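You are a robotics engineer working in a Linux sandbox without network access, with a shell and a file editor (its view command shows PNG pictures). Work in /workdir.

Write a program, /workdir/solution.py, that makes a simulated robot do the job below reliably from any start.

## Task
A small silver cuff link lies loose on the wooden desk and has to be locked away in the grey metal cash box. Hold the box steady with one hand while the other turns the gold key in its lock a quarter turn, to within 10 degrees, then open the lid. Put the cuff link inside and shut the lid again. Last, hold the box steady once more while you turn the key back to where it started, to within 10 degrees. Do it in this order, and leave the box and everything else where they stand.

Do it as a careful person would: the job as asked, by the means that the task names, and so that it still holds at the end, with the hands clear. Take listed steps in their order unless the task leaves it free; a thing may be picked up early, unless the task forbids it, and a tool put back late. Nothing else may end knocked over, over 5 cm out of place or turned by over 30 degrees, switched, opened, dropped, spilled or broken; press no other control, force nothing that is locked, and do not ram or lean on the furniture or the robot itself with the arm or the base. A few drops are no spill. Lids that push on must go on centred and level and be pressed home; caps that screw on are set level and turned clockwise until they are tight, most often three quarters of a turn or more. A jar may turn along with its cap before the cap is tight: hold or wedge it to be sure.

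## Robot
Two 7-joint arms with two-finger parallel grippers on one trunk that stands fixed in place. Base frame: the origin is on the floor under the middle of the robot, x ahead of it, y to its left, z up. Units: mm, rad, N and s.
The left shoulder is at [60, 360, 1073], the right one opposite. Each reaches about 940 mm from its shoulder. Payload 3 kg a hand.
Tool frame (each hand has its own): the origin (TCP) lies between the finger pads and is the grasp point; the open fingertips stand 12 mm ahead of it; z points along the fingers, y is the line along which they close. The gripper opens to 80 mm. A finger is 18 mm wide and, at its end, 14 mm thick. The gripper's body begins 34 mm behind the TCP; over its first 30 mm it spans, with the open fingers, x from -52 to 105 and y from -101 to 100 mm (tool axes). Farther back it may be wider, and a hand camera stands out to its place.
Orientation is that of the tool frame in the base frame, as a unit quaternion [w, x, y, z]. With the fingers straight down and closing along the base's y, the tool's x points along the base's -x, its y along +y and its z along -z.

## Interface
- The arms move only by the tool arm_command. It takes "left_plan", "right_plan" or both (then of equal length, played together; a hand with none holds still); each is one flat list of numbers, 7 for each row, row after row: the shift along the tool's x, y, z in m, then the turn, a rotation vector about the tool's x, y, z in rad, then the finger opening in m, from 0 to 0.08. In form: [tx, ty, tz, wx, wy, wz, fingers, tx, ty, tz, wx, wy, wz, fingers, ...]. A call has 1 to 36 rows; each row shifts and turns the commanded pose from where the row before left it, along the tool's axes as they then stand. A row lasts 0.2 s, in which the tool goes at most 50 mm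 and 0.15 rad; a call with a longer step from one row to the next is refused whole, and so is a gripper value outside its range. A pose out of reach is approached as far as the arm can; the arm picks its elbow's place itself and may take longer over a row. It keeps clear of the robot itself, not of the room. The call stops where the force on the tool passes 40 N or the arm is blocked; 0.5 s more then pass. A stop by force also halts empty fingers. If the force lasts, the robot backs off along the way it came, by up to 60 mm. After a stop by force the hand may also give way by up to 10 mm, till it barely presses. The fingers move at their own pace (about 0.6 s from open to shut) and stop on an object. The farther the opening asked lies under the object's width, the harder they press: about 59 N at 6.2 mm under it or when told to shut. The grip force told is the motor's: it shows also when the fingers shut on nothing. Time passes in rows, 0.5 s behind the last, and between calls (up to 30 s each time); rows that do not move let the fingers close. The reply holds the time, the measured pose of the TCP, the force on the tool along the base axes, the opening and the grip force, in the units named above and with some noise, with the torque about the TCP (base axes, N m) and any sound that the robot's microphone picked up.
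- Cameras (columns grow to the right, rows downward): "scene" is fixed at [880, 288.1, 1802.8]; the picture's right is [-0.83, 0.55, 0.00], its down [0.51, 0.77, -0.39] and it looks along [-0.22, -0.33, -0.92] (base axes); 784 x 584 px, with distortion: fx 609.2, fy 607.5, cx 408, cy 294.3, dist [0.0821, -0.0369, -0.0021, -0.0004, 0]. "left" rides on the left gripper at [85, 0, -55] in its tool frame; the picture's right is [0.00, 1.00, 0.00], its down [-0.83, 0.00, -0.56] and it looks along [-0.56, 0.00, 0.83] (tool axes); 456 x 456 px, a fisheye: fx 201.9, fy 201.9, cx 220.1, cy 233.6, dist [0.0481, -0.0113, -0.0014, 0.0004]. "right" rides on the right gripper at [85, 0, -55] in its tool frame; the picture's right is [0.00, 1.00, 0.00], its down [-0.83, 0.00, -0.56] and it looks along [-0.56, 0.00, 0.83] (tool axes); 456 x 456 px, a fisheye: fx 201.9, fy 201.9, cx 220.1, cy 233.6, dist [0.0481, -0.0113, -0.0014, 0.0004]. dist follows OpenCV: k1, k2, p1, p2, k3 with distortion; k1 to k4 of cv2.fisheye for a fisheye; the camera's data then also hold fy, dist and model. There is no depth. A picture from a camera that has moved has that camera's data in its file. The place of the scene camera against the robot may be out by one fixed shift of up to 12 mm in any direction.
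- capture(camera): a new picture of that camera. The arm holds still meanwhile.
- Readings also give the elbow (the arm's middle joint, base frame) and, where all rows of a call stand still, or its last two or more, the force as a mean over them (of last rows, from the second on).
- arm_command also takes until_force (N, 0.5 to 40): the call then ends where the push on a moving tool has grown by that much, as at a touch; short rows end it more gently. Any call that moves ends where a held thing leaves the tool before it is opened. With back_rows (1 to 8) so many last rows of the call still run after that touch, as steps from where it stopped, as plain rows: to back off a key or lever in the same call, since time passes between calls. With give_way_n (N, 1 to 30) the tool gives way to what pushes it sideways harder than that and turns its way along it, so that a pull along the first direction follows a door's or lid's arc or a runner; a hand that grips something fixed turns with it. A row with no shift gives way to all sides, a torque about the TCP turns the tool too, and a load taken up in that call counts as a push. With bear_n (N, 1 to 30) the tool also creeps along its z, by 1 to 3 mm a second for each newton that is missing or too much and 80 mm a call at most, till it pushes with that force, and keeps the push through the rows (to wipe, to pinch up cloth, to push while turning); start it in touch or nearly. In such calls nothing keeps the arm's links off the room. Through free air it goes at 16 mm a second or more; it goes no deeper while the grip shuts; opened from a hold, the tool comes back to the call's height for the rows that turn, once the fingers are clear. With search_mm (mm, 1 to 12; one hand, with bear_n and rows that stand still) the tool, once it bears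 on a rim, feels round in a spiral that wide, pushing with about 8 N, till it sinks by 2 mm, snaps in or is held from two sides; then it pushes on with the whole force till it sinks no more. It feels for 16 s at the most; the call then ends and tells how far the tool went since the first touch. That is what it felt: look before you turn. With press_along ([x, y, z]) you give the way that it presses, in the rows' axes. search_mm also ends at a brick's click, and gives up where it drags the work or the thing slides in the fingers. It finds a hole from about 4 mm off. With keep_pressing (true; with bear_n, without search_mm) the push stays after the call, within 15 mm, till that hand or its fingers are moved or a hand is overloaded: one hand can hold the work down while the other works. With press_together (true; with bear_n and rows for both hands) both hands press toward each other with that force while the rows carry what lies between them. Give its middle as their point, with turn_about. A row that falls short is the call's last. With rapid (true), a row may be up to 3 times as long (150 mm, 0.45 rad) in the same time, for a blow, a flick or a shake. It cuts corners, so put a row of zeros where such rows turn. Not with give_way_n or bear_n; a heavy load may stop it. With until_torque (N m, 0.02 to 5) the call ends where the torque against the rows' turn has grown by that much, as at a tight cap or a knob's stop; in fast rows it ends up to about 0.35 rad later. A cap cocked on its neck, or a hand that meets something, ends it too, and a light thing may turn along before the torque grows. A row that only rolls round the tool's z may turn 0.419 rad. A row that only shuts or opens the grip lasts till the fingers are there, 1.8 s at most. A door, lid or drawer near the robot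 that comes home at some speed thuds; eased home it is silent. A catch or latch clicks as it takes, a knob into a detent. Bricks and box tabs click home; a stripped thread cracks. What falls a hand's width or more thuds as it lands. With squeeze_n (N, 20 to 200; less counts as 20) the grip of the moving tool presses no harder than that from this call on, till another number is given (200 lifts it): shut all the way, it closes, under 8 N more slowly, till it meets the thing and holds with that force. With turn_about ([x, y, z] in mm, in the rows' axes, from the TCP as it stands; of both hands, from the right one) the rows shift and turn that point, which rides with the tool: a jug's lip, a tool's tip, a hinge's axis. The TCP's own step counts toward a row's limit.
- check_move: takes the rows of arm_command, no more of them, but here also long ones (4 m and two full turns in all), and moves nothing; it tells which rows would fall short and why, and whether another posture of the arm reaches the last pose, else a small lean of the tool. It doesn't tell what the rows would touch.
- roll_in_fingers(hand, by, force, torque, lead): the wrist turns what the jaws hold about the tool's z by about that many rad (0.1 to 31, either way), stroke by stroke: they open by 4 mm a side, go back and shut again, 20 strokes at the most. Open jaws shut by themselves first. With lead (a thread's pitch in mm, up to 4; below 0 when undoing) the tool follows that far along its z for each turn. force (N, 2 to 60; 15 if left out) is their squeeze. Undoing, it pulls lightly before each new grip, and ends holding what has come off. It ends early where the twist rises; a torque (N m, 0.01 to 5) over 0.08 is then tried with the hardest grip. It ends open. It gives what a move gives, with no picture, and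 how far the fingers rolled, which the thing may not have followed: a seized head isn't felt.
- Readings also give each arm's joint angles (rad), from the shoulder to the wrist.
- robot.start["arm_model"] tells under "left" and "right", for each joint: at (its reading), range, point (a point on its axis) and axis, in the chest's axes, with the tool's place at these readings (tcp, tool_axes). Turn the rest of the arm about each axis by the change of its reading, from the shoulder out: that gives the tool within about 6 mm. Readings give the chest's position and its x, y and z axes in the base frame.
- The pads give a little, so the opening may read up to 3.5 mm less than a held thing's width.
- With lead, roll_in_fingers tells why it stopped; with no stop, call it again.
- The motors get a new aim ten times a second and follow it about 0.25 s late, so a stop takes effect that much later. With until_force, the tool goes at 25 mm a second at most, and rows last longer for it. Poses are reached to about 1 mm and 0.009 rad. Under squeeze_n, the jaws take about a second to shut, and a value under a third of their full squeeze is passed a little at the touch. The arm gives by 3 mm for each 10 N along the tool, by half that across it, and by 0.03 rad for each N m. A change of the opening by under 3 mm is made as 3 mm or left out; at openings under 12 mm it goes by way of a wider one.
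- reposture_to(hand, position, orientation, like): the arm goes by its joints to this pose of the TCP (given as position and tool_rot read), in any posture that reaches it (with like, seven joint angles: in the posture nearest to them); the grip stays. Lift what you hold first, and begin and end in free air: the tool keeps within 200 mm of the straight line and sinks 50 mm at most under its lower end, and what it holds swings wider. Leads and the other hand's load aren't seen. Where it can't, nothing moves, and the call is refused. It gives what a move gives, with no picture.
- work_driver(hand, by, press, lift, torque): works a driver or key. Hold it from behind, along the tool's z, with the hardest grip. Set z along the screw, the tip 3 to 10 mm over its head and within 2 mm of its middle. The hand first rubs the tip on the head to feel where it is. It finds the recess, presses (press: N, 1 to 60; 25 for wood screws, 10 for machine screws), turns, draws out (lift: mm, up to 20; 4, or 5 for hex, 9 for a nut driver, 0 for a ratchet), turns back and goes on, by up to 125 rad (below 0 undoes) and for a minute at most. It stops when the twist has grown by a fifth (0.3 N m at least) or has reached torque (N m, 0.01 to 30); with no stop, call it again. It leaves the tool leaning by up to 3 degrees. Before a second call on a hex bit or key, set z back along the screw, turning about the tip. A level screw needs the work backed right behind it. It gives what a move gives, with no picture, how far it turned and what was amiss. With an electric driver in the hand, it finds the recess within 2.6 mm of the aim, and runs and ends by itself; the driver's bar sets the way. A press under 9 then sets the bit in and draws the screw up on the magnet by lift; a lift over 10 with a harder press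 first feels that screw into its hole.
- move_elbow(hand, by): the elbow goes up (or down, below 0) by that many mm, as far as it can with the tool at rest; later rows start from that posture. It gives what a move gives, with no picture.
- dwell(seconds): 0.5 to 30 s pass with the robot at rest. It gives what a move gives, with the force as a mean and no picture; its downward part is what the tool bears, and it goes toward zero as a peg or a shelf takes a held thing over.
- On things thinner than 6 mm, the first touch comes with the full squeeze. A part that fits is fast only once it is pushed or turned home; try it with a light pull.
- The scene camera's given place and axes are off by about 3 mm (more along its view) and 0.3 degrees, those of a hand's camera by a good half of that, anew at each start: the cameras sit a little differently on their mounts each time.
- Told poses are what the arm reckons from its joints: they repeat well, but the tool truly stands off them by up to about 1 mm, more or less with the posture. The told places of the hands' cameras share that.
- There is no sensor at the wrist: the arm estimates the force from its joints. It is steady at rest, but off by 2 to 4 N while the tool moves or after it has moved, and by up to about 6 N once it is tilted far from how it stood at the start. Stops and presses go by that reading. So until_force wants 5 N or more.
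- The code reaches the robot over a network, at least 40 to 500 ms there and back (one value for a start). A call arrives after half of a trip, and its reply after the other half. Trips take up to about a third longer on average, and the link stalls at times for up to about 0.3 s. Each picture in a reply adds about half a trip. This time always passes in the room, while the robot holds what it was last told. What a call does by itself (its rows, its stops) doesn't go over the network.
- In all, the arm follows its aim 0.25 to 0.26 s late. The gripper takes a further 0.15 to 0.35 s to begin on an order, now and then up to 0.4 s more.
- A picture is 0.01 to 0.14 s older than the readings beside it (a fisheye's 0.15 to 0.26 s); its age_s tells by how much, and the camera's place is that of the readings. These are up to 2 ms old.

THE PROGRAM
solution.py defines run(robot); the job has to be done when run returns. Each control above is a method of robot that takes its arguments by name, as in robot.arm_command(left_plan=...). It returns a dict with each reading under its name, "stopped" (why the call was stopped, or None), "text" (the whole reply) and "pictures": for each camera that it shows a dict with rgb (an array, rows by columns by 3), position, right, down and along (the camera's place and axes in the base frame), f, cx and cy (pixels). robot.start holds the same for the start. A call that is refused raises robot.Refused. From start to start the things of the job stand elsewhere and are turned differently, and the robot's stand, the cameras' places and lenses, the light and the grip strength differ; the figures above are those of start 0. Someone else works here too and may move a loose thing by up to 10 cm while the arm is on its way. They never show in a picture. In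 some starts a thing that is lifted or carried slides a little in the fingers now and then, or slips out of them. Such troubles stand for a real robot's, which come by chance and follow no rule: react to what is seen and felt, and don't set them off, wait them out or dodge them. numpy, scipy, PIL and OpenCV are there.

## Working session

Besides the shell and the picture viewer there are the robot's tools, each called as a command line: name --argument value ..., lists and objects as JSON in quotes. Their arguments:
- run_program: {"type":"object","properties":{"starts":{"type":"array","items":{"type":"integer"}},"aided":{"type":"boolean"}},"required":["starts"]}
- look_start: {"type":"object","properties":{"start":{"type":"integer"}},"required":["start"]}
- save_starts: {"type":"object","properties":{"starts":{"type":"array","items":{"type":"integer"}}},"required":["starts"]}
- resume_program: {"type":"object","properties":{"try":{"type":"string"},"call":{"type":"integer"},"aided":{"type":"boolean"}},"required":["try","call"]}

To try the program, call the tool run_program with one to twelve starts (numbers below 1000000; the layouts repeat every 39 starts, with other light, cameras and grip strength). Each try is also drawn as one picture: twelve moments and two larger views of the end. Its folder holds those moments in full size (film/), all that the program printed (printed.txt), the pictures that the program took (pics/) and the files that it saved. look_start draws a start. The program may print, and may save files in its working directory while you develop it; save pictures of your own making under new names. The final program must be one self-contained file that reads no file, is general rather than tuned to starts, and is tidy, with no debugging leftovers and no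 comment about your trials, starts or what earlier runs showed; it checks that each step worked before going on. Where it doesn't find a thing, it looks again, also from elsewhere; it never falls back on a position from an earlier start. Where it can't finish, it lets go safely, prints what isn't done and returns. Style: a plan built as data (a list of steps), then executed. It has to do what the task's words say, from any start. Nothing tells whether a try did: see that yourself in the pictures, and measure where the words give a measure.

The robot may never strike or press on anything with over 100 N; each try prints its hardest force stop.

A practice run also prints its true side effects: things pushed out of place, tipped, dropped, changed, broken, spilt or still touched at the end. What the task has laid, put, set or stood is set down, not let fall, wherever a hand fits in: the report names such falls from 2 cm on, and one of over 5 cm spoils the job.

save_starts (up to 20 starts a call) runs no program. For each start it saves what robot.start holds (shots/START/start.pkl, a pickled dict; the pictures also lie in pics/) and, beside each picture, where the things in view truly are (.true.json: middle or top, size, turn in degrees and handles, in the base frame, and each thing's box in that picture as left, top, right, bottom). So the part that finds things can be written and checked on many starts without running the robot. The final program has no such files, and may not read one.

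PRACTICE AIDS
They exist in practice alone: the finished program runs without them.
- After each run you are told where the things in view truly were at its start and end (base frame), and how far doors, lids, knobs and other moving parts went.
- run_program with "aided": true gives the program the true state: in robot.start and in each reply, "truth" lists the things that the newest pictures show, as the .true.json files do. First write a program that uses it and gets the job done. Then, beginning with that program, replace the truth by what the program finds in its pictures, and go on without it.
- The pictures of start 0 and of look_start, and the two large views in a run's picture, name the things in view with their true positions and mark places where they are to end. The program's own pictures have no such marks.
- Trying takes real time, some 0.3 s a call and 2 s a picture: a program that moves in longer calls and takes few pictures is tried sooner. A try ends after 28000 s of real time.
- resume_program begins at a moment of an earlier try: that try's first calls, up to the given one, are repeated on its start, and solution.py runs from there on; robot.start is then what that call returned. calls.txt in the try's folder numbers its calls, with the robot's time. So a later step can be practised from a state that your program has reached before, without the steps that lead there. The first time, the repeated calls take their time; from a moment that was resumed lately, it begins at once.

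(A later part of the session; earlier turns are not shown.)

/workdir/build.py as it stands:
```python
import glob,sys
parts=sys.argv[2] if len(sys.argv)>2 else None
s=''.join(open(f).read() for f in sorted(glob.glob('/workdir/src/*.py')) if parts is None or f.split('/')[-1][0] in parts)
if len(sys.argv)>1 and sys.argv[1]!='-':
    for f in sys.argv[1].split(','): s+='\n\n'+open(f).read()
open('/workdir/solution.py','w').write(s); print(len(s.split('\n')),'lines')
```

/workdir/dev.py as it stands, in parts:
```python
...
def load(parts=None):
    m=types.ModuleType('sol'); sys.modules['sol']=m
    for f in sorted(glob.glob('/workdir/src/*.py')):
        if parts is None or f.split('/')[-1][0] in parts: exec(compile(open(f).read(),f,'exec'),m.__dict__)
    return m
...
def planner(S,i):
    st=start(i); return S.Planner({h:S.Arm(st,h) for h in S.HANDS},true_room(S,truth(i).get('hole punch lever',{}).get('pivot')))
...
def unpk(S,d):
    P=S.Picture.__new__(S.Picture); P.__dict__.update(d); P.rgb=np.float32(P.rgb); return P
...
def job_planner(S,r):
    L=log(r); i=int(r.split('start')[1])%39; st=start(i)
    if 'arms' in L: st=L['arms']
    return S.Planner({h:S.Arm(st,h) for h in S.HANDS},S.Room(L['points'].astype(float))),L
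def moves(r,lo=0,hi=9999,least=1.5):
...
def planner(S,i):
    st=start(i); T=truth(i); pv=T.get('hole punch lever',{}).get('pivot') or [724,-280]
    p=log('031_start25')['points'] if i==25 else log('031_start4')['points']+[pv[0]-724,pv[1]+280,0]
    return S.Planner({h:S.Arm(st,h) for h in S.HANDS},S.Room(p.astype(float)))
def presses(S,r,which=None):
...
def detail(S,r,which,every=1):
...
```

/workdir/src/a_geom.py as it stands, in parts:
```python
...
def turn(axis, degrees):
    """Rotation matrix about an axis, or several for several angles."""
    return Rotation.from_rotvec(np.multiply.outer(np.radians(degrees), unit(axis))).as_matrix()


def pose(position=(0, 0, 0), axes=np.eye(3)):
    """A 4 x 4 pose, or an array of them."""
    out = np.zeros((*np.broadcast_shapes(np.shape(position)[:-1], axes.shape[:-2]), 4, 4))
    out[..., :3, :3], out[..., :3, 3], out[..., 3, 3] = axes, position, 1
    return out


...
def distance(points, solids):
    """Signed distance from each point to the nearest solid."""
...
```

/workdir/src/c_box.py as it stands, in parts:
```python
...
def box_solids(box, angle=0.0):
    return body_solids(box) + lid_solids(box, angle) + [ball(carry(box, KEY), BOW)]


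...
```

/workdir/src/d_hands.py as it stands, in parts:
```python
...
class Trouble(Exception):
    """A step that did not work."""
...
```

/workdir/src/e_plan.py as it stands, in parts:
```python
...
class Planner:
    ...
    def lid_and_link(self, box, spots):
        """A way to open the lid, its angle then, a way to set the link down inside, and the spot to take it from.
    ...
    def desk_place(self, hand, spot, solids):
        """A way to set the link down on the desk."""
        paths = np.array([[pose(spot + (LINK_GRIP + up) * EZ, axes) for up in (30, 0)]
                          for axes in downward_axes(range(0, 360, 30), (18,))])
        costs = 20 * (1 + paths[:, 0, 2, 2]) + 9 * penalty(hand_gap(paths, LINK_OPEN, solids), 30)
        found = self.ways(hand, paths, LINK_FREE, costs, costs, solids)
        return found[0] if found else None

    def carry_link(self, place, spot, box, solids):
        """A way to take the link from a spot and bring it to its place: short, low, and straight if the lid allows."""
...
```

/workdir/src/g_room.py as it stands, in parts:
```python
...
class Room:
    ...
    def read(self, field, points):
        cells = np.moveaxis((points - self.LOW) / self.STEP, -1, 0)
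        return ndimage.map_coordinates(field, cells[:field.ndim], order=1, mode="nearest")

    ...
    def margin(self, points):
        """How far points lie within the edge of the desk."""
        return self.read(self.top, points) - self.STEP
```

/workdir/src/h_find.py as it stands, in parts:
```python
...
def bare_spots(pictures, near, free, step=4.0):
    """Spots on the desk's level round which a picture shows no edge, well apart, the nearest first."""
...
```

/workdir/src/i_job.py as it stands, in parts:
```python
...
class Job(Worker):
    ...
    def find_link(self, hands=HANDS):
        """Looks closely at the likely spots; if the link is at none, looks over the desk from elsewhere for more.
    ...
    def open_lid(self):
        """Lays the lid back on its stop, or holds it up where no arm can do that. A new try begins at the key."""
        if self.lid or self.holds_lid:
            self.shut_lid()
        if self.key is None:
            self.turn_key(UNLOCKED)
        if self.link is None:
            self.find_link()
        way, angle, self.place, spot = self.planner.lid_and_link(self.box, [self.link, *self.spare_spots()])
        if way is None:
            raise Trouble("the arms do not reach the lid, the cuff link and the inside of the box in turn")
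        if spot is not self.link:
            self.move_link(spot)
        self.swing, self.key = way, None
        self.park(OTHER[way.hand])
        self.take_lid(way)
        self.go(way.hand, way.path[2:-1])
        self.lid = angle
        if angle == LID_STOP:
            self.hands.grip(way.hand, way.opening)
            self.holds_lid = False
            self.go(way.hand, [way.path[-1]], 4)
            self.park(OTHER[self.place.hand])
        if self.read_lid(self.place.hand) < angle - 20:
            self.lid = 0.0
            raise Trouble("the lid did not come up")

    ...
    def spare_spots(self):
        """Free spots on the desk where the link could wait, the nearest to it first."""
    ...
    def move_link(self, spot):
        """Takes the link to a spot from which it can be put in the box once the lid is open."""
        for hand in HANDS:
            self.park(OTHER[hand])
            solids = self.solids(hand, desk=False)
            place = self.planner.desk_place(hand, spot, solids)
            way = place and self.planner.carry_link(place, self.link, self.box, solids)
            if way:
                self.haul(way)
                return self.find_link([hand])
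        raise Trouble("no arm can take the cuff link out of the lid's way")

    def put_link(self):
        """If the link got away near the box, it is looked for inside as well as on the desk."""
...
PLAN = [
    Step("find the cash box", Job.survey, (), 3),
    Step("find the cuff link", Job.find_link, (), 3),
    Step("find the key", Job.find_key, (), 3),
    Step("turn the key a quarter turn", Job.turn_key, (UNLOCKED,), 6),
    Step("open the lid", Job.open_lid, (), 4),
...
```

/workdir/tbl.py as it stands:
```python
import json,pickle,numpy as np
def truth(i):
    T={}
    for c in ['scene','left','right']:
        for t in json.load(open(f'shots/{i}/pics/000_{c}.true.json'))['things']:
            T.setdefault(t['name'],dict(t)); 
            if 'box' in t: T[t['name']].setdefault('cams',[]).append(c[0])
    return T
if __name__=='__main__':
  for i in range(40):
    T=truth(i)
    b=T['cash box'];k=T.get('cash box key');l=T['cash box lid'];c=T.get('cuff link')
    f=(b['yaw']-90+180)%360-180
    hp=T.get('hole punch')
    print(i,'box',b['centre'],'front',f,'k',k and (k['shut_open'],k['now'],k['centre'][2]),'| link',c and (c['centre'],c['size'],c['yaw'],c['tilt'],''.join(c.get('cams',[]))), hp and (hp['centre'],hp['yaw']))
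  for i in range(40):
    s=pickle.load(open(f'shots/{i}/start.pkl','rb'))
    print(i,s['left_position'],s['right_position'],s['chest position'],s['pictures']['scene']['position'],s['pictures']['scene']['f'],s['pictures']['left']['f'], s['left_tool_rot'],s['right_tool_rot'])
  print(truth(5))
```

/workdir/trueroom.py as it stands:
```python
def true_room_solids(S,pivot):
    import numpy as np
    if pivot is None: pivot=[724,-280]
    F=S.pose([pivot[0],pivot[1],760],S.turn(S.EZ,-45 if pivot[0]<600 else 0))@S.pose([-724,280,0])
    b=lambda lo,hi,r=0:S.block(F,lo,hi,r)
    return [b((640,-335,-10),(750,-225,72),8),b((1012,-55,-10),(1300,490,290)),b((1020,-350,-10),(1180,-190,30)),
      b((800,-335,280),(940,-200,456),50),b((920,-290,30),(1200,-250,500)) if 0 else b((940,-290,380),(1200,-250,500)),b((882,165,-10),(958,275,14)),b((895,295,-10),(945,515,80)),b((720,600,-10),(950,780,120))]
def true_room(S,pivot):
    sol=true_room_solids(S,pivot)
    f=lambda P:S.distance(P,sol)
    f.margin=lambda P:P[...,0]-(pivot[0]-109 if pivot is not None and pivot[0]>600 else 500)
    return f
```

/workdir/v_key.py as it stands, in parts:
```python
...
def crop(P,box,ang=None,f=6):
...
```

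run_program --starts '[542980,170307]' --aided true

```text
start 542980: the program ran to its end; ended at 684 s after 437 calls; force stops 0; side effects: none; picture: runs/046_start542980/film.png
truly, at the start (base frame, mm): cash box middle [756.0, 36.0, 786.0], turned -2.0 degrees; cash box key middle [753.0, -62.0, 793.0], turned to 0.0 degrees (shut 0.0, open 90.0); cash box lid middle [756.0, 34.0, 836.0], turned to -0.0 degrees (shut 0.0, open 105.0); cuff link middle [741.0, 167.0, 768.0], turned -44.0 degrees; hole punch lever middle [735.0, -280.0, 818.0], turned to -0.0 degrees (shut 0.0, open 16.0)
truly, at the end (base frame, mm): cash box middle [756.0, 36.0, 787.0], turned -2.0 degrees; cash box key middle [753.0, -61.0, 793.0], turned to 0.0 degrees (shut 0.0, open 90.0); cash box lid middle [756.0, 34.0, 836.0], turned to -0.0 degrees (shut 0.0, open 105.0)
truly, parts that move: cash box key turns from 0 (shut) to 90 (open) degrees: 0 at the start, 0 to 90 on the way, 0 at the end; cash box lid turns from 0 (shut) to 105 (open) degrees: -0 at the start, -0 to 105 on the way, -0 at the end; hole punch lever turns from 0 (shut) to 16 (open) degrees: -0 at the start, -0 to -0 on the way, -0 at the end; adding machine plus key slides from 0 (shut) to 4 (open) mm: -0 at the start, -0 to -0 on the way, -0 at the end; adding machine minus key slides from 0 (shut) to 4 (open) mm: -0 at the start, -0 to -0 on the way, -0 at the end; lipsticks drawer slides from 0 (shut) to 150 (open) mm: 0 at the start, 0 to 0 on the way, 0 at the end; pins drawer slides from 0 (shut) to 150 (open) mm: 0 at the start, 0 to 0 on the way, 0 at the end; spare drawer slides from 0 (shut) to 150 (open) mm: 0 at the start, 0 to 0 on the way, 0 at the end
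L5 21@-8,1 13|L5 11@257,180 9|L3 30@-2,-1|k1/0|h|rP20>25=25|w2|k24/24(-3,-0,-0)|h|rE156=57|k66/66|h|rE198=98|k90/90|[343s]|lH105 r|top220|L1 62@-2,-2|w18|L3 37@-1,-1|w8|lid105/105.0(3,1,1)|top94|L1 46@-0,4|w18|in1|w8|lid0/-0.0|[532s]|k90/90|h|rP25>-20=45|w20|k46/43(-4,0,-0)|rP15>-5=-5|w2|k0/0(-3,2,-1)|[684s]|The cuff link is locked away.

start 170307: the program ran to its end; ended at 1181 s after 702 calls; force stops 1, the hardest at 41 N; side effects: none; picture: runs/046_start170307/film.png
truly, at the start (base frame, mm): cash box middle [857.0, -64.0, 786.0], turned 171.0 degrees; cash box key middle [872.0, 32.0, 793.0], turned to 0.0 degrees (shut 0.0, open 90.0); cash box lid middle [857.0, -62.0, 836.0], turned to -0.0 degrees (shut 0.0, open 105.0); cuff link middle [682.0, 429.0, 768.0], turned 20.0 degrees; hole punch lever middle [735.0, -280.0, 818.0], turned to -0.0 degrees (shut 0.0, open 16.0)
truly, at the end (base frame, mm): cash box middle [867.0, -76.0, 787.0], turned 160.0 degrees; cash box key middle [901.0, 16.0, 793.0], turned to 11.4 degrees (shut 0.0, open 90.0); cash box lid middle [868.0, -74.0, 836.0], turned to -0.0 degrees (shut 0.0, open 105.0)
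truly, parts that move: cash box key turns from 0 (shut) to 90 (open) degrees: 0 at the start, 0 to 89.9 on the way, 11.4 at the end; cash box lid turns from 0 (shut) to 105 (open) degrees: -0 at the start, -0 to 68.3 on the way, -0 at the end; hole punch lever turns from 0 (shut) to 16 (open) degrees: -0 at the start, -0 to -0 on the way, -0 at the end; adding machine plus key slides from 0 (shut) to 4 (open) mm: -0 at the start, -0 to -0 on the way, -0 at the end; adding machine minus key slides from 0 (shut) to 4 (open) mm: -0 at the start, -0 to -0 on the way, -0 at the end; adding machine times key slides from 0 (shut) to 4 (open) mm: -0 at the start, -0 to -0 on the way, -0 at the end; adding machine clear key slides from 0 (shut) to 4 (open) mm: -0 at the start, -0 to -0 on the way, -0 at the end; adding machine three key slides from 0 (shut) to 4 (open) mm: -0 at the start, -0 to -0 on the way, -0 at the end
L5 56@-6,-6 11|L5 15@338,-70 10|L3 51@-0,1 3|kNone/0 s0.38|k0/0|h|lP30>30=30|w2|k31/31|lB151=51|k54/56|h|lE186=86|k89/90|[399s]|rH69 l|w8|lid69/67.4|top94|L1 46@-1,4|w17|in1|lid0/-0.0|[506s]|k88/90|h|lB143=76|k80/79|h|lP35>25=25|w2|k26/26|h|lB276=15|k27/26(-2,-3,1)|lB282=21|k18/18|h|lE246=-14|k15/15|h|lE252=-8|k15/15(-3,-3,1)|lE249=-11|k13/11(-1,-3,0)|Trying to turn the key back: no arm reaches the key
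k10/11|Trying to turn the key back: no arm reaches the key
k11/11|Trying to turn the key back: no arm reaches the key
k10/11|Trying to turn the key back: no arm reaches the key
k12/11|Trying to turn the key back: no arm reaches the key
k10/11|Trying to turn the key back: no arm reaches the key
[1181s]|Not done: turn the key back; clear the hands
```

```bash
cd /workdir; python3 build.py -
```

```text
1788 lines
```

```bash
cd /workdir; cmp solution.py solution_045.py && echo final_in_place
cat > t_m1.py <<'E'
from dev import *
S=load()
presses(S,'046_start170307')
moves('046_start170307',least=2.5)
E
timeout 300 python3 t_m1.py
```

```text
final_in_place
0 P [2, -1, -2] hold [1, -3, -15] at [24. 39.] slip 0,0,-0.0 key 0>31
1 p [-7, 27, -27] hold [1, -10, -28] at [24. 37.] slip 0,0,-0.0 key 31>56
2 p [-6, 6, -36] hold [1, 2, -31] at [-27.  19.] slip 0,0,-0.0 key 56>90
3 p [-1, 15, -33] hold [1, -5, -29] at [24. 40.] slip 0,0,-0.0 key 90>79
4 P [3, -8, -5] hold [-1, 2, -15] at [-23.  41.] slip 0,-1,-0.0 key 79>26
5 p [-1, -26, -3] hold [0, 9, -29] at [24. 41.] slip -3,-1,-2.0 key 26>26
6 p [3, -25, -2] hold [-2, 10, -32] at [24. 44.] slip -2,-1,-2.0 key 26>18
7 p [0, -26, -8] hold [-1, 12, -28] at [-2. 59.] slip -5,-4,-3.0 key 18>15
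8 p [3, -26, -20] hold [-2, 11, -27] at [23. 40.] slip 1,-1,-1.0 key 15>15
9 p [-2, -24, -10] hold [2, 10, -29] at [21. 40.] slip -4,-4,-3.0 key 15>11
295 r move<go_back<lower_lid d [1, 6, -2] lid 1.8 F [0, -3, -1] [0, 0, -2] 
532 l move<nudge<press d [2, -3, -2] lid -0.0 F [-24, 3, 8] [12, -2, 28] 
584 l move<nudge<press d [2, 1, -1] lid -0.0 F [-5, 4, 9] [-4, -2, 5] stopped in row 2 (left hand): 
```

```bash
cd /workdir; cat > t_m2.py <<'E'
from dev import *
S=load()
P,L=job_planner(S,'046_start542980'); box=L['keys'][3]['box']; link=np.array([739,166,760.])
views=[unpk(S,e['pics'][-1]) for e in L['links'][:2]]
def free(points):
    gap=np.minimum(S.distance(points,S.box_solids(box,S.LID_STOP)),P.room(points))
    return (gap>70)&(P.room.margin(points)>35)&(points[...,0]<S.HANDY)
spots=sorted(S.bare_spots(views,box[:3,3],free)[:14],key=lambda s:np.linalg.norm(s-link))
print([s[:2].round().tolist() for s in spots])
t=time.time(); way,angle,place,spot=P.lid_and_link(box,[link,*spots]); print(way.hand,angle,place.hand,spot,time.time()-t)
for s in spots:
    for hand in S.HANDS:
        t=time.time(); solids=S.box_solids(box)
        pl=P.desk_place(hand,s,solids); w=pl and P.carry_link(pl,link,box,solids)
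        print(s[:2].round(),hand,pl and round(pl.cost,1),w and round(w.cost,1),w and round(w.path[:,2,3].max()-760),'%.1fs'%(time.time()-t))
E
timeout 550 python3 t_m2.py; sed -n '/^def bare_spots/,$p' src/h_find.py
```

```text
[[699.0, 203.0], [787.0, 199.0], [747.0, 259.0], [699.0, 311.0], [791.0, 315.0], [743.0, 367.0], [699.0, 423.0], [771.0, 435.0], [703.0, -117.0], [799.0, -121.0]]
left 105.0 right [ 703.11015957 -116.80511386  760.        ] 8.359745502471924
[699. 203.] left 0.0 2.0 72 0.7s
[699. 203.] right 6.9 None None 0.1s
[787. 199.] left 0.0 2.0 72 0.6s
[787. 199.] right None None None 0.0s
[747. 259.] left 0.0 2.3 72 0.6s
[747. 259.] right None None None 0.0s
[699. 311.] left 0.0 2.5 72 0.6s
[699. 311.] right None None None 0.0s
[791. 315.] left 0.0 2.5 72 0.6s
[791. 315.] right None None None 0.0s
[743. 367.] left 0.0 3.2 72 0.6s
[743. 367.] right None None None 0.0s
[699. 423.] left 0.0 3.4 72 0.6s
[699. 423.] right None None None 0.0s
[771. 435.] left 0.0 3.4 72 0.6s
[771. 435.] right None None None 0.0s
[ 703. -117.] left 2.4 8.3 220 0.5s
[ 703. -117.] right 1.8 None None 0.1s
[ 799. -121.] left None None None 0.0s
[ 799. -121.] right 2.5 None None 0.1s
def bare_spots(pictures, near, free, step=4.0):
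    """Spots on the desk's level round which a picture shows no edge, well apart, the nearest first."""
    grid, bare, spots = level_grid(near, 450, step), False, []
    for picture in pictures:
        slope = ndimage.gaussian_gradient_magnitude(np.log(picture.colours(grid).mean(-1).clip(0) + 15), 1)
        bare = bare | (step * ndimage.distance_transform_edt(picture.shows(grid) & (slope < 0.05)) > 34)
    for spot in sorted(grid[bare & free(grid)], key=lambda spot: np.linalg.norm(spot - near)):
        if all(np.linalg.norm(spot - other) > 70 for other in spots):
            spots.append(spot)
    return spots
```

```bash
cd /workdir; python3 - <<'E'
p='src/i_job.py'; s=open(p).read()
old=s[s.index('        way, angle, self.place, spot = self.planner.lid_and_link'):s.index('        self.swing, self.key = way, None')]
new='''        spots = [self.link, *self.spare_spots()]
        while True:
            way, angle, self.place, spot = self.planner.lid_and_link(self.box, spots)
            if way is None:
                raise Trouble("the arms do not reach the lid, the cuff link and the inside of the box in turn")
            if spot is self.link or self.move_link(spot):
                break
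            spots = [other for other in spots if other is not spot]
'''
s=s.replace(old,new)
s=s.replace('''        """Takes the link to a spot from which it can be put in the box once the lid is open."""''','''        """Takes the link to a spot from which it can be put in the open box; tells whether an arm could."""''')
s=s.replace('''                return self.find_link([hand])
        raise Trouble("no arm can take the cuff link out of the lid's way")
''','''                self.find_link([hand])
                return True
        return False
''')
open(p,'w').write(s)
E
cat > t_m3.py <<'E'
from dev import *
S=load()
P,L=job_planner(S,'046_start542980'); box0=L['keys'][3]['box']; link=np.array([739,166,760.])
views=[unpk(S,e['pics'][-1]) for e in L['links'][:2]]
rng=np.random.default_rng(1)
for trial in range(4):
    box=box0@S.pose([*rng.normal(size=2)*2,0],S.turn(S.EZ,rng.normal()))
    def free(points):
        gap=np.minimum(S.distance(points,S.box_solids(box,S.LID_STOP)),P.room(points))
        return (gap>70)&(P.room.margin(points)>35)&(points[...,0]<S.HANDY)
    spots=[link,*sorted(S.bare_spots(views,box[:3,3],free)[:14],key=lambda s:np.linalg.norm(s-link))]
    if trial==0: spots=[s for s in spots if not(s[0]<750 and s[1]<0)]
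    while True:
        t=time.time(); way,angle,place,spot=P.lid_and_link(box,spots)
        if way is None: print(trial,'NO PLAN'); break
        ws=[(lambda pl:pl and P.carry_link(pl,link,box,S.box_solids(box)))(P.desk_place(h,spot,S.box_solids(box))) for h in S.HANDS]
        print(trial,way.hand,way.detail.width,angle,place.hand,spot[:2].round(),[w and round(w.cost,1) for w in ws],'%.0fs'%(time.time()-t),flush=True)
        if spot is link or any(ws): break
        spots=[s for s in spots if s is not spot]
E
timeout 550 python3 t_m3.py
```

```text
0 left 8.0 105.0 right [ 801. -122.] [None, None] 9s
0 left 8.0 105.0 left [745. 370.] [np.float64(3.1), None] 9s
1 left 8.0 105.0 right [ 705. -114.] [np.float64(8.4), None] 10s
2 left 8.0 105.0 right [ 704. -116.] [np.float64(8.4), None] 9s
3 left 8.0 105.0 right [ 703. -117.] [np.float64(8.4), None] 9s
```

```bash
cd /workdir; python3 build.py -; awk 'length>120' solution.py | wc -l; python3 -c "import solution"; cp solution.py solution_047.py; cp -r src src_bak10; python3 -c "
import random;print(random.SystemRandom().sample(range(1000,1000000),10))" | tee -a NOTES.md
```

```text
1792 lines
0
[833227, 749218, 769926, 190604, 793747, 466907, 599723, 162462, 735100, 92309]
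```

run_program --starts '[833227,749218,769926,190604,793747,466907,599723,162462,735100,92309]'

```text
start 833227: the program ran to its end; ended at 813 s after 447 calls; force stops 0; side effects: none; picture: runs/047_start833227/film.png
truly, at the start (base frame, mm): cash box middle [718.0, 48.0, 786.0], turned 15.0 degrees; cash box key middle [743.0, -46.0, 793.0], turned to 0.0 degrees (shut 0.0, open 90.0); cash box lid middle [719.0, 46.0, 836.0], turned to -0.0 degrees (shut 0.0, open 105.0); cuff link middle [703.0, 518.0, 768.0], turned -97.0 degrees; hole punch lever middle [685.0, -230.0, 818.0], turned to -0.0 degrees (shut 0.0, open 16.0); invoice card middle [760.0, 395.0, 760.0], turned -86.0 degrees; hole punch middle [695.0, -230.0, 779.0], turned -90.0 degrees; gift receipt card middle [760.0, 250.0, 760.0], turned -93.0 degrees
truly, at the end (base frame, mm): cash box middle [719.0, 48.0, 787.0], turned 15.0 degrees; cash box key middle [744.0, -47.0, 793.0], turned to 0.0 degrees (shut 0.0, open 90.0); cash box lid middle [720.0, 45.0, 836.0], turned to -0.0 degrees (shut 0.0, open 105.0); hole punch lever middle [685.0, -230.0, 818.0], turned to -0.0 degrees (shut 0.0, open 16.0)
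truly, parts that move: cash box key turns from 0 (shut) to 90 (open) degrees: 0 at the start, 0 to 90 on the way, 0 at the end; cash box lid turns from 0 (shut) to 105 (open) degrees: -0 at the start, -0 to 105 on the way, -0 at the end; hole punch lever turns from 0 (shut) to 16 (open) degrees: -0 at the start, -0 to -0 on the way, -0 at the end; adding machine plus key slides from 0 (shut) to 4 (open) mm: -0 at the start, -0 to -0 on the way, -0 at the end; adding machine minus key slides from 0 (shut) to 4 (open) mm: -0 at the start, -0 to -0 on the way, -0 at the end; adding machine times key slides from 0 (shut) to 4 (open) mm: -0 at the start, -0 to -0 on the way, -0 at the end; adding machine clear key slides from 0 (shut) to 4 (open) mm: -0 at the start, -0 to -0 on the way, -0 at the end; adding machine three key slides from 0 (shut) to 4 (open) mm: -0 at the start, -0 to -0 on the way, -0 at the end
The cuff link is locked away.

start 749218: the program ran to its end; ended at 720 s after 378 calls; force stops 0; side effects: none; picture: runs/047_start749218/film.png
truly, at the start (base frame, mm): cash box middle [705.0, 8.0, 787.0], turned -143.0 degrees; cash box key middle [646.0, 86.0, 793.0], turned to 0.0 degrees (shut 0.0, open 90.0); cash box lid middle [703.0, 10.0, 837.0], turned to -0.0 degrees (shut 0.0, open 105.0); cuff link middle [625.0, 473.0, 768.0], turned 147.0 degrees; hole punch lever middle [635.0, -280.0, 818.0], turned to -0.0 degrees (shut 0.0, open 16.0); hole punch middle [645.0, -280.0, 779.0], turned -90.0 degrees; gift receipt card middle [710.0, 200.0, 760.0], turned -93.0 degrees; invoice card middle [710.0, 345.0, 760.0], turned -86.0 degrees
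truly, at the end (base frame, mm): cash box middle [705.0, 6.0, 787.0], turned -144.0 degrees; cash box key middle [648.0, 85.0, 793.0], turned to 0.0 degrees (shut 0.0, open 90.0); cash box lid middle [704.0, 8.0, 836.0], turned to -0.0 degrees (shut 0.0, open 105.0); hole punch lever middle [635.0, -280.0, 818.0], turned to -0.0 degrees (shut 0.0, open 16.0)
truly, parts that move: cash box key turns from 0 (shut) to 90 (open) degrees: 0 at the start, 0 to 90 on the way, 0 at the end; cash box lid turns from 0 (shut) to 105 (open) degrees: -0 at the start, -0 to 105 on the way, -0 at the end; hole punch lever turns from 0 (shut) to 16 (open) degrees: -0 at the start, -0 to -0 on the way, -0 at the end; adding machine plus key slides from 0 (shut) to 4 (open) mm: -0 at the start, -0 to -0 on the way, -0 at the end; adding machine minus key slides from 0 (shut) to 4 (open) mm: -0 at the start, -0 to -0 on the way, -0 at the end; adding machine times key slides from 0 (shut) to 4 (open) mm: -0 at the start, -0 to -0 on the way, -0 at the end; adding machine clear key slides from 0 (shut) to 4 (open) mm: -0 at the start, -0 to -0 on the way, -0 at the end; adding machine three key slides from 0 (shut) to 4 (open) mm: -0 at the start, -0 to -0 on the way, -0 at the end
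The cuff link is locked away.

start 769926: the program ran to its end; ended at 193 s after 105 calls; force stops 0; side effects: none; picture: runs/047_start769926/film.png
truly, at the start (base frame, mm): cash box middle [790.0, 97.0, 787.0], turned 102.0 degrees; cash box key middle [886.0, 118.0, 794.0], turned to 0.0 degrees (shut 0.0, open 90.0); cash box lid middle [793.0, 97.0, 837.0], turned to -0.0 degrees (shut 0.0, open 105.0); cuff link middle [668.0, 236.0, 768.0], turned -177.0 degrees; hole punch lever middle [735.0, -230.0, 818.0], turned to -0.0 degrees (shut 0.0, open 16.0); hole punch middle [745.0, -230.0, 779.0], turned -90.0 degrees
truly, at the end (base frame, mm): cash box middle [790.0, 97.0, 787.0], turned 102.0 degrees; cash box key middle [886.0, 118.0, 794.0], turned to 0.0 degrees (shut 0.0, open 90.0); cash box lid middle [793.0, 97.0, 837.0], turned to -0.0 degrees (shut 0.0, open 105.0); cuff link middle [668.0, 236.0, 768.0], turned -177.0 degrees
truly, parts that move: cash box key turns from 0 (shut) to 90 (open) degrees: 0 at the start, 0 to 0 on the way, 0 at the end; cash box lid turns from 0 (shut) to 105 (open) degrees: -0 at the start, -0 to -0 on the way, -0 at the end; hole punch lever turns from 0 (shut) to 16 (open) degrees: -0 at the start, -0 to -0 on the way, -0 at the end; adding machine plus key slides from 0 (shut) to 4 (open) mm: -0 at the start, -0 to -0 on the way, -0 at the end; adding machine minus key slides from 0 (shut) to 4 (open) mm: -0 at the start, -0 to -0 on the way, -0 at the end; adding machine times key slides from 0 (shut) to 4 (open) mm: -0 at the start, -0 to -0 on the way, -0 at the end; adding machine clear key slides from 0 (shut) to 4 (open) mm: -0 at the start, -0 to -0 on the way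, -0 at the end; adding machine three key slides from 0 (shut) to 4 (open) mm: -0 at the start, -0 to -0 on the way, -0 at the end
Trying to find the key: it found no way there; nothing moved
Trying to turn the key a quarter turn: no arm reaches the key
Trying to turn the key a quarter turn: no arm reaches the key
Trying to turn the key a quarter turn: no arm reaches the key
Trying to turn the key a quarter turn: no arm reaches the key
Trying to turn the key a quarter turn: no arm reaches the key
Trying to turn the key a quarter turn: no arm reaches the key
Not done: turn the key a quarter turn; open the lid; put the cuff link in the box; shut the lid; find the key again; turn the key back; clear the hands

start 190604: the program ran to its end; ended at 653 s after 399 calls; force stops 0; side effects: none; picture: runs/047_start190604/film.png
truly, at the start (base frame, mm): cash box middle [764.0, 24.0, 786.0], turned -178.0 degrees; cash box key middle [761.0, 122.0, 793.0], turned to 0.0 degrees (shut 0.0, open 90.0); cash box lid middle [764.0, 27.0, 836.0], turned to -0.0 degrees (shut 0.0, open 105.0); cuff link middle [696.0, 385.0, 768.0], turned 87.0 degrees; hole punch lever middle [685.0, -280.0, 818.0], turned to -0.0 degrees (shut 0.0, open 16.0); hole punch middle [695.0, -280.0, 779.0], turned -90.0 degrees
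truly, at the end (base frame, mm): cash box middle [763.0, 23.0, 787.0], turned -179.0 degrees; cash box key middle [761.0, 120.0, 793.0], turned to 0.0 degrees (shut 0.0, open 90.0); cash box lid middle [763.0, 25.0, 836.0], turned to -0.0 degrees (shut 0.0, open 105.0); hole punch lever middle [685.0, -280.0, 818.0], turned to -0.0 degrees (shut 0.0, open 16.0)
truly, parts that move: cash box key turns from 0 (shut) to 90 (open) degrees: 0 at the start, 0 to 90 on the way, 0 at the end; cash box lid turns from 0 (shut) to 105 (open) degrees: -0 at the start, -0 to 105 on the way, -0 at the end; hole punch lever turns from 0 (shut) to 16 (open) degrees: -0 at the start, -0 to -0 on the way, -0 at the end; adding machine plus key slides from 0 (shut) to 4 (open) mm: -0 at the start, -0 to -0 on the way, -0 at the end; adding machine minus key slides from 0 (shut) to 4 (open) mm: -0 at the start, -0 to -0 on the way, -0 at the end; adding machine times key slides from 0 (shut) to 4 (open) mm: -0 at the start, -0 to -0 on the way, -0 at the end; adding machine clear key slides from 0 (shut) to 4 (open) mm: -0 at the start, -0 to -0 on the way, -0 at the end; adding machine three key slides from 0 (shut) to 4 (open) mm: -0 at the start, -0 to -0 on the way, -0 at the end
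The cuff link is locked away.

start 793747: the program ran to its end; ended at 548 s after 341 calls; force stops 0; side effects: none; picture: runs/047_start793747/film.png
truly, at the start (base frame, mm): cash box middle [848.0, -6.0, 786.0], turned -108.0 degrees; cash box key middle [755.0, 25.0, 793.0], turned to 0.0 degrees (shut 0.0, open 90.0); cash box lid middle [846.0, -5.0, 836.0], turned to -0.0 degrees (shut 0.0, open 105.0); cuff link middle [635.0, 435.0, 768.0], turned 159.0 degrees; hole punch lever middle [685.0, -280.0, 818.0], turned to -0.0 degrees (shut 0.0, open 16.0); hole punch middle [695.0, -280.0, 779.0], turned -90.0 degrees
truly, at the end (base frame, mm): cash box middle [851.0, -6.0, 787.0], turned -108.0 degrees; cash box key middle [758.0, 23.0, 793.0], turned to 0.0 degrees (shut 0.0, open 90.0); cash box lid middle [849.0, -6.0, 836.0], turned to -0.0 degrees (shut 0.0, open 105.0); hole punch lever middle [685.0, -280.0, 818.0], turned to -0.0 degrees (shut 0.0, open 16.0)
truly, parts that move: cash box key turns from 0 (shut) to 90 (open) degrees: 0 at the start, 0 to 90 on the way, 0 at the end; cash box lid turns from 0 (shut) to 105 (open) degrees: -0 at the start, -0 to 70.2 on the way, -0 at the end; hole punch lever turns from 0 (shut) to 16 (open) degrees: -0 at the start, -0 to -0 on the way, -0 at the end; adding machine plus key slides from 0 (shut) to 4 (open) mm: -0 at the start, -0 to -0 on the way, -0 at the end; adding machine minus key slides from 0 (shut) to 4 (open) mm: -0 at the start, -0 to -0 on the way, -0 at the end; adding machine times key slides from 0 (shut) to 4 (open) mm: -0 at the start, -0 to -0 on the way, -0 at the end; adding machine clear key slides from 0 (shut) to 4 (open) mm: -0 at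 the start, -0 to -0 on the way, -0 at the end; adding machine three key slides from 0 (shut) to 4 (open) mm: -0 at the start, -0 to -0 on the way, -0 at the end
The cuff link is locked away.

start 466907: the program ran to its end; ended at 670 s after 443 calls; force stops 0; side effects: none; picture: runs/047_start466907/film.png
truly, at the start (base frame, mm): cash box middle [796.0, 59.0, 786.0], turned -4.0 degrees; cash box key middle [789.0, -38.0, 793.0], turned to 0.0 degrees (shut 0.0, open 90.0); cash box lid middle [796.0, 57.0, 836.0], turned to -0.0 degrees (shut 0.0, open 105.0); cuff link middle [648.0, 479.0, 768.0], turned -121.0 degrees; hole punch lever middle [685.0, -230.0, 818.0], turned to -0.0 degrees (shut 0.0, open 16.0); hole punch middle [695.0, -230.0, 779.0], turned -90.0 degrees
truly, at the end (base frame, mm): cash box middle [797.0, 62.0, 787.0], turned -4.0 degrees; cash box key middle [790.0, -35.0, 793.0], turned to 0.0 degrees (shut 0.0, open 90.0); cash box lid middle [797.0, 60.0, 836.0], turned to -0.0 degrees (shut 0.0, open 105.0); hole punch lever middle [685.0, -230.0, 818.0], turned to -0.0 degrees (shut 0.0, open 16.0)
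truly, parts that move: cash box key turns from 0 (shut) to 90 (open) degrees: 0 at the start, 0 to 90 on the way, 0 at the end; cash box lid turns from 0 (shut) to 105 (open) degrees: -0 at the start, -0 to 105 on the way, -0 at the end; hole punch lever turns from 0 (shut) to 16 (open) degrees: -0 at the start, -0 to -0 on the way, -0 at the end; adding machine plus key slides from 0 (shut) to 4 (open) mm: -0 at the start, -0 to -0 on the way, -0 at the end; adding machine minus key slides from 0 (shut) to 4 (open) mm: -0 at the start, -0 to -0 on the way, -0 at the end; adding machine times key slides from 0 (shut) to 4 (open) mm: -0 at the start, -0 to -0 on the way, -0 at the end; adding machine clear key slides from 0 (shut) to 4 (open) mm: -0 at the start, -0 to -0 on the way, -0 at the end; adding machine three key slides from 0 (shut) to 4 (open) mm: -0 at the start, -0 to -0 on the way, -0 at the end
Trying to put the cuff link in the box: the cuff link has slipped from the fingers
The cuff link is locked away.

start 599723: the program ran to its end; ended at 527 s after 332 calls; force stops 0; side effects: none; picture: runs/047_start599723/film.png
truly, at the start (base frame, mm): cash box middle [761.0, -65.0, 786.0], turned 170.0 degrees; cash box key middle [779.0, 31.0, 793.0], turned to 0.0 degrees (shut 0.0, open 90.0); cash box lid middle [761.0, -63.0, 836.0], turned to -0.0 degrees (shut 0.0, open 105.0); cuff link middle [648.0, 227.0, 768.0], turned -178.0 degrees; hole punch lever middle [685.0, -280.0, 818.0], turned to -0.0 degrees (shut 0.0, open 16.0); hole punch middle [695.0, -280.0, 779.0], turned -90.0 degrees
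truly, at the end (base frame, mm): cash box middle [761.0, -65.0, 787.0], turned 169.0 degrees; cash box key middle [780.0, 31.0, 793.0], turned to 0.0 degrees (shut 0.0, open 90.0); cash box lid middle [762.0, -62.0, 836.0], turned to -0.0 degrees (shut 0.0, open 105.0); hole punch lever middle [685.0, -280.0, 818.0], turned to -0.0 degrees (shut 0.0, open 16.0)
truly, parts that move: cash box key turns from 0 (shut) to 90 (open) degrees: 0 at the start, 0 to 90 on the way, 0 at the end; cash box lid turns from 0 (shut) to 105 (open) degrees: -0 at the start, -0 to 68 on the way, -0 at the end; hole punch lever turns from 0 (shut) to 16 (open) degrees: -0 at the start, -0 to -0 on the way, -0 at the end; adding machine plus key slides from 0 (shut) to 4 (open) mm: -0 at the start, -0 to -0 on the way, -0 at the end; adding machine minus key slides from 0 (shut) to 4 (open) mm: -0 at the start, -0 to -0 on the way, -0 at the end; adding machine times key slides from 0 (shut) to 4 (open) mm: -0 at the start, -0 to -0 on the way, -0 at the end; adding machine clear key slides from 0 (shut) to 4 (open) mm: -0 at the start, -0 to -0 on the way, -0 at the end; desk lamp switch slides from 0 (shut) to 2 (open) mm: -0 at the start, -0 to -0 on the way, -0 at the end
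The cuff link is locked away.

start 162462: the program ran to its end; ended at 190 s after 106 calls; force stops 0; side effects: none; picture: runs/047_start162462/film.png
truly, at the start (base frame, mm): cash box middle [790.0, 97.0, 787.0], turned 102.0 degrees; cash box key middle [886.0, 118.0, 794.0], turned to 0.0 degrees (shut 0.0, open 90.0); cash box lid middle [793.0, 97.0, 837.0], turned to -0.0 degrees (shut 0.0, open 105.0); cuff link middle [668.0, 236.0, 768.0], turned -177.0 degrees; hole punch lever middle [735.0, -230.0, 818.0], turned to -0.0 degrees (shut 0.0, open 16.0); hole punch middle [745.0, -230.0, 779.0], turned -90.0 degrees
truly, at the end (base frame, mm): cash box middle [790.0, 97.0, 787.0], turned 102.0 degrees; cash box key middle [886.0, 118.0, 794.0], turned to 0.0 degrees (shut 0.0, open 90.0); cash box lid middle [793.0, 97.0, 837.0], turned to -0.0 degrees (shut 0.0, open 105.0); cuff link middle [668.0, 236.0, 768.0], turned -177.0 degrees
truly, parts that move: cash box key turns from 0 (shut) to 90 (open) degrees: 0 at the start, 0 to 0 on the way, 0 at the end; cash box lid turns from 0 (shut) to 105 (open) degrees: -0 at the start, -0 to -0 on the way, -0 at the end; hole punch lever turns from 0 (shut) to 16 (open) degrees: -0 at the start, -0 to -0 on the way, -0 at the end; adding machine plus key slides from 0 (shut) to 4 (open) mm: -0 at the start, -0 to -0 on the way, -0 at the end; adding machine minus key slides from 0 (shut) to 4 (open) mm: -0 at the start, -0 to -0 on the way, -0 at the end; adding machine times key slides from 0 (shut) to 4 (open) mm: -0 at the start, -0 to -0 on the way, -0 at the end; adding machine clear key slides from 0 (shut) to 4 (open) mm: -0 at the start, -0 to -0 on the way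, -0 at the end; adding machine three key slides from 0 (shut) to 4 (open) mm: -0 at the start, -0 to -0 on the way, -0 at the end
Trying to find the key: it found no way there; nothing moved
Trying to turn the key a quarter turn: no arm reaches the key
Trying to turn the key a quarter turn: no arm reaches the key
Trying to turn the key a quarter turn: no arm reaches the key
Trying to turn the key a quarter turn: no arm reaches the key
Trying to turn the key a quarter turn: no arm reaches the key
Trying to turn the key a quarter turn: no arm reaches the key
Not done: turn the key a quarter turn; open the lid; put the cuff link in the box; shut the lid; find the key again; turn the key back; clear the hands

start 735100: the program ran to its end; ended at 779 s after 443 calls; force stops 0; side effects: none; picture: runs/047_start735100/film.png
truly, at the start (base frame, mm): cash box middle [705.0, 8.0, 787.0], turned -143.0 degrees; cash box key middle [646.0, 86.0, 793.0], turned to 0.0 degrees (shut 0.0, open 90.0); cash box lid middle [703.0, 10.0, 837.0], turned to -0.0 degrees (shut 0.0, open 105.0); cuff link middle [625.0, 473.0, 768.0], turned 147.0 degrees; hole punch lever middle [635.0, -280.0, 818.0], turned to -0.0 degrees (shut 0.0, open 16.0); hole punch middle [645.0, -280.0, 779.0], turned -90.0 degrees; desk lamp middle [941.0, -270.0, 988.0], turned -90.0 degrees
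truly, at the end (base frame, mm): cash box middle [705.0, 6.0, 787.0], turned -144.0 degrees; cash box key middle [648.0, 85.0, 793.0], turned to 0.0 degrees (shut 0.0, open 90.0); cash box lid middle [703.0, 8.0, 836.0], turned to -0.0 degrees (shut 0.0, open 105.0); hole punch lever middle [635.0, -280.0, 818.0], turned to -0.0 degrees (shut 0.0, open 16.0)
truly, parts that move: cash box key turns from 0 (shut) to 90 (open) degrees: 0 at the start, 0 to 90 on the way, 0 at the end; cash box lid turns from 0 (shut) to 105 (open) degrees: -0 at the start, -0 to 105 on the way, -0 at the end; hole punch lever turns from 0 (shut) to 16 (open) degrees: -0 at the start, -0 to -0 on the way, -0 at the end; desk lamp switch slides from 0 (shut) to 2 (open) mm: -0 at the start, -0 to -0 on the way, -0 at the end; blocks drawer slides from 0 (shut) to 150 (open) mm: -0 at the start, -0 to -0 on the way, -0 at the end; stamps drawer slides from 0 (shut) to 150 (open) mm: 0 at the start, 0 to 0 on the way, 0 at the end; slides drawer slides from 0 (shut) to 150 (open) mm: 0 at the start, 0 to 0 on the way, 0 at the end; top drawer slides from 0 (shut) to 315 (open) mm: 0 at the start, 0 to 0 on the way, 0 at the end
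The cuff link is locked away.

start 92309: the program ran to its end; ended at 615 s after 421 calls; force stops 0; side effects: none; picture: runs/047_start92309/film.png
truly, at the start (base frame, mm): cash box middle [748.0, 3.0, 786.0], turned -18.0 degrees; cash box key middle [718.0, -90.0, 793.0], turned to 0.0 degrees (shut 0.0, open 90.0); cash box lid middle [747.0, 1.0, 836.0], turned to -0.0 degrees (shut 0.0, open 105.0); cuff link middle [661.0, 191.0, 768.0], turned -149.0 degrees; hole punch lever middle [685.0, -230.0, 818.0], turned to -0.0 degrees (shut 0.0, open 16.0); hole punch middle [695.0, -230.0, 779.0], turned -90.0 degrees; gift receipt card middle [760.0, 250.0, 760.0], turned -93.0 degrees; invoice card middle [760.0, 395.0, 760.0], turned -86.0 degrees
truly, at the end (base frame, mm): cash box middle [748.0, 4.0, 787.0], turned -17.0 degrees; cash box key middle [719.0, -89.0, 793.0], turned to 0.0 degrees (shut 0.0, open 90.0); cash box lid middle [747.0, 2.0, 836.0], turned to -0.0 degrees (shut 0.0, open 105.0); hole punch lever middle [685.0, -230.0, 818.0], turned to -0.0 degrees (shut 0.0, open 16.0)
truly, parts that move: cash box key turns from 0 (shut) to 90 (open) degrees: 0 at the start, 0 to 90 on the way, 0 at the end; cash box lid turns from 0 (shut) to 105 (open) degrees: -0 at the start, -0 to 105 on the way, -0 at the end; hole punch lever turns from 0 (shut) to 16 (open) degrees: -0 at the start, -0 to -0 on the way, -0 at the end; top drawer slides from 0 (shut) to 315 (open) mm: 0 at the start, 0 to 0 on the way, 0 at the end; blocks drawer slides from 0 (shut) to 150 (open) mm: 0 at the start, 0 to 0 on the way, 0 at the end; slides drawer slides from 0 (shut) to 150 (open) mm: 0 at the start, 0 to 0 on the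 way, 0 at the end; desk lamp switch slides from 0 (shut) to 2 (open) mm: -0 at the start, -0 to -0 on the way, -0 at the end; stamps drawer slides from 0 (shut) to 150 (open) mm: 0 at the start, 0 to 0 on the way, 0 at the end
The cuff link is locked away.
```

```bash
cd /workdir
cat > v_in.py <<'E'
import sys,glob
from PIL import Image,ImageDraw
runs=[r for r in sorted(glob.glob(f'runs/{sys.argv[1]}_*')) if 'locked away' in open(r+'/printed.txt').read()]
o=Image.new('RGB',(5*380,2*300))
for i,r in enumerate(runs):
    fs=sorted(glob.glob(r+'/pics/*.png'),key=lambda f:int(f.split('/')[-1].split('_')[0])); k=max(j for j,f in enumerate(fs) if 'scene' in f); f=fs[k-2]
    m=Image.open(f).convert('RGB').crop((20,30,430,354)).resize((380,300),Image.LANCZOS); ImageDraw.Draw(m).text((2,2),r[5:]+' '+f.split('/')[-1],fill='yellow'); o.paste(m,(380*(i%5),300*(i//5)))
o.save(f'v/inside_{sys.argv[1]}.png')
E
python3 v_in.py 047; cmp solution.py solution_047.py && echo same; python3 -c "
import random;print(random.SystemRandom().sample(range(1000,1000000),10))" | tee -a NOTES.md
```

```text
same
[345861, 451245, 12566, 677804, 693154, 854772, 430074, 300748, 658985, 412243]
```

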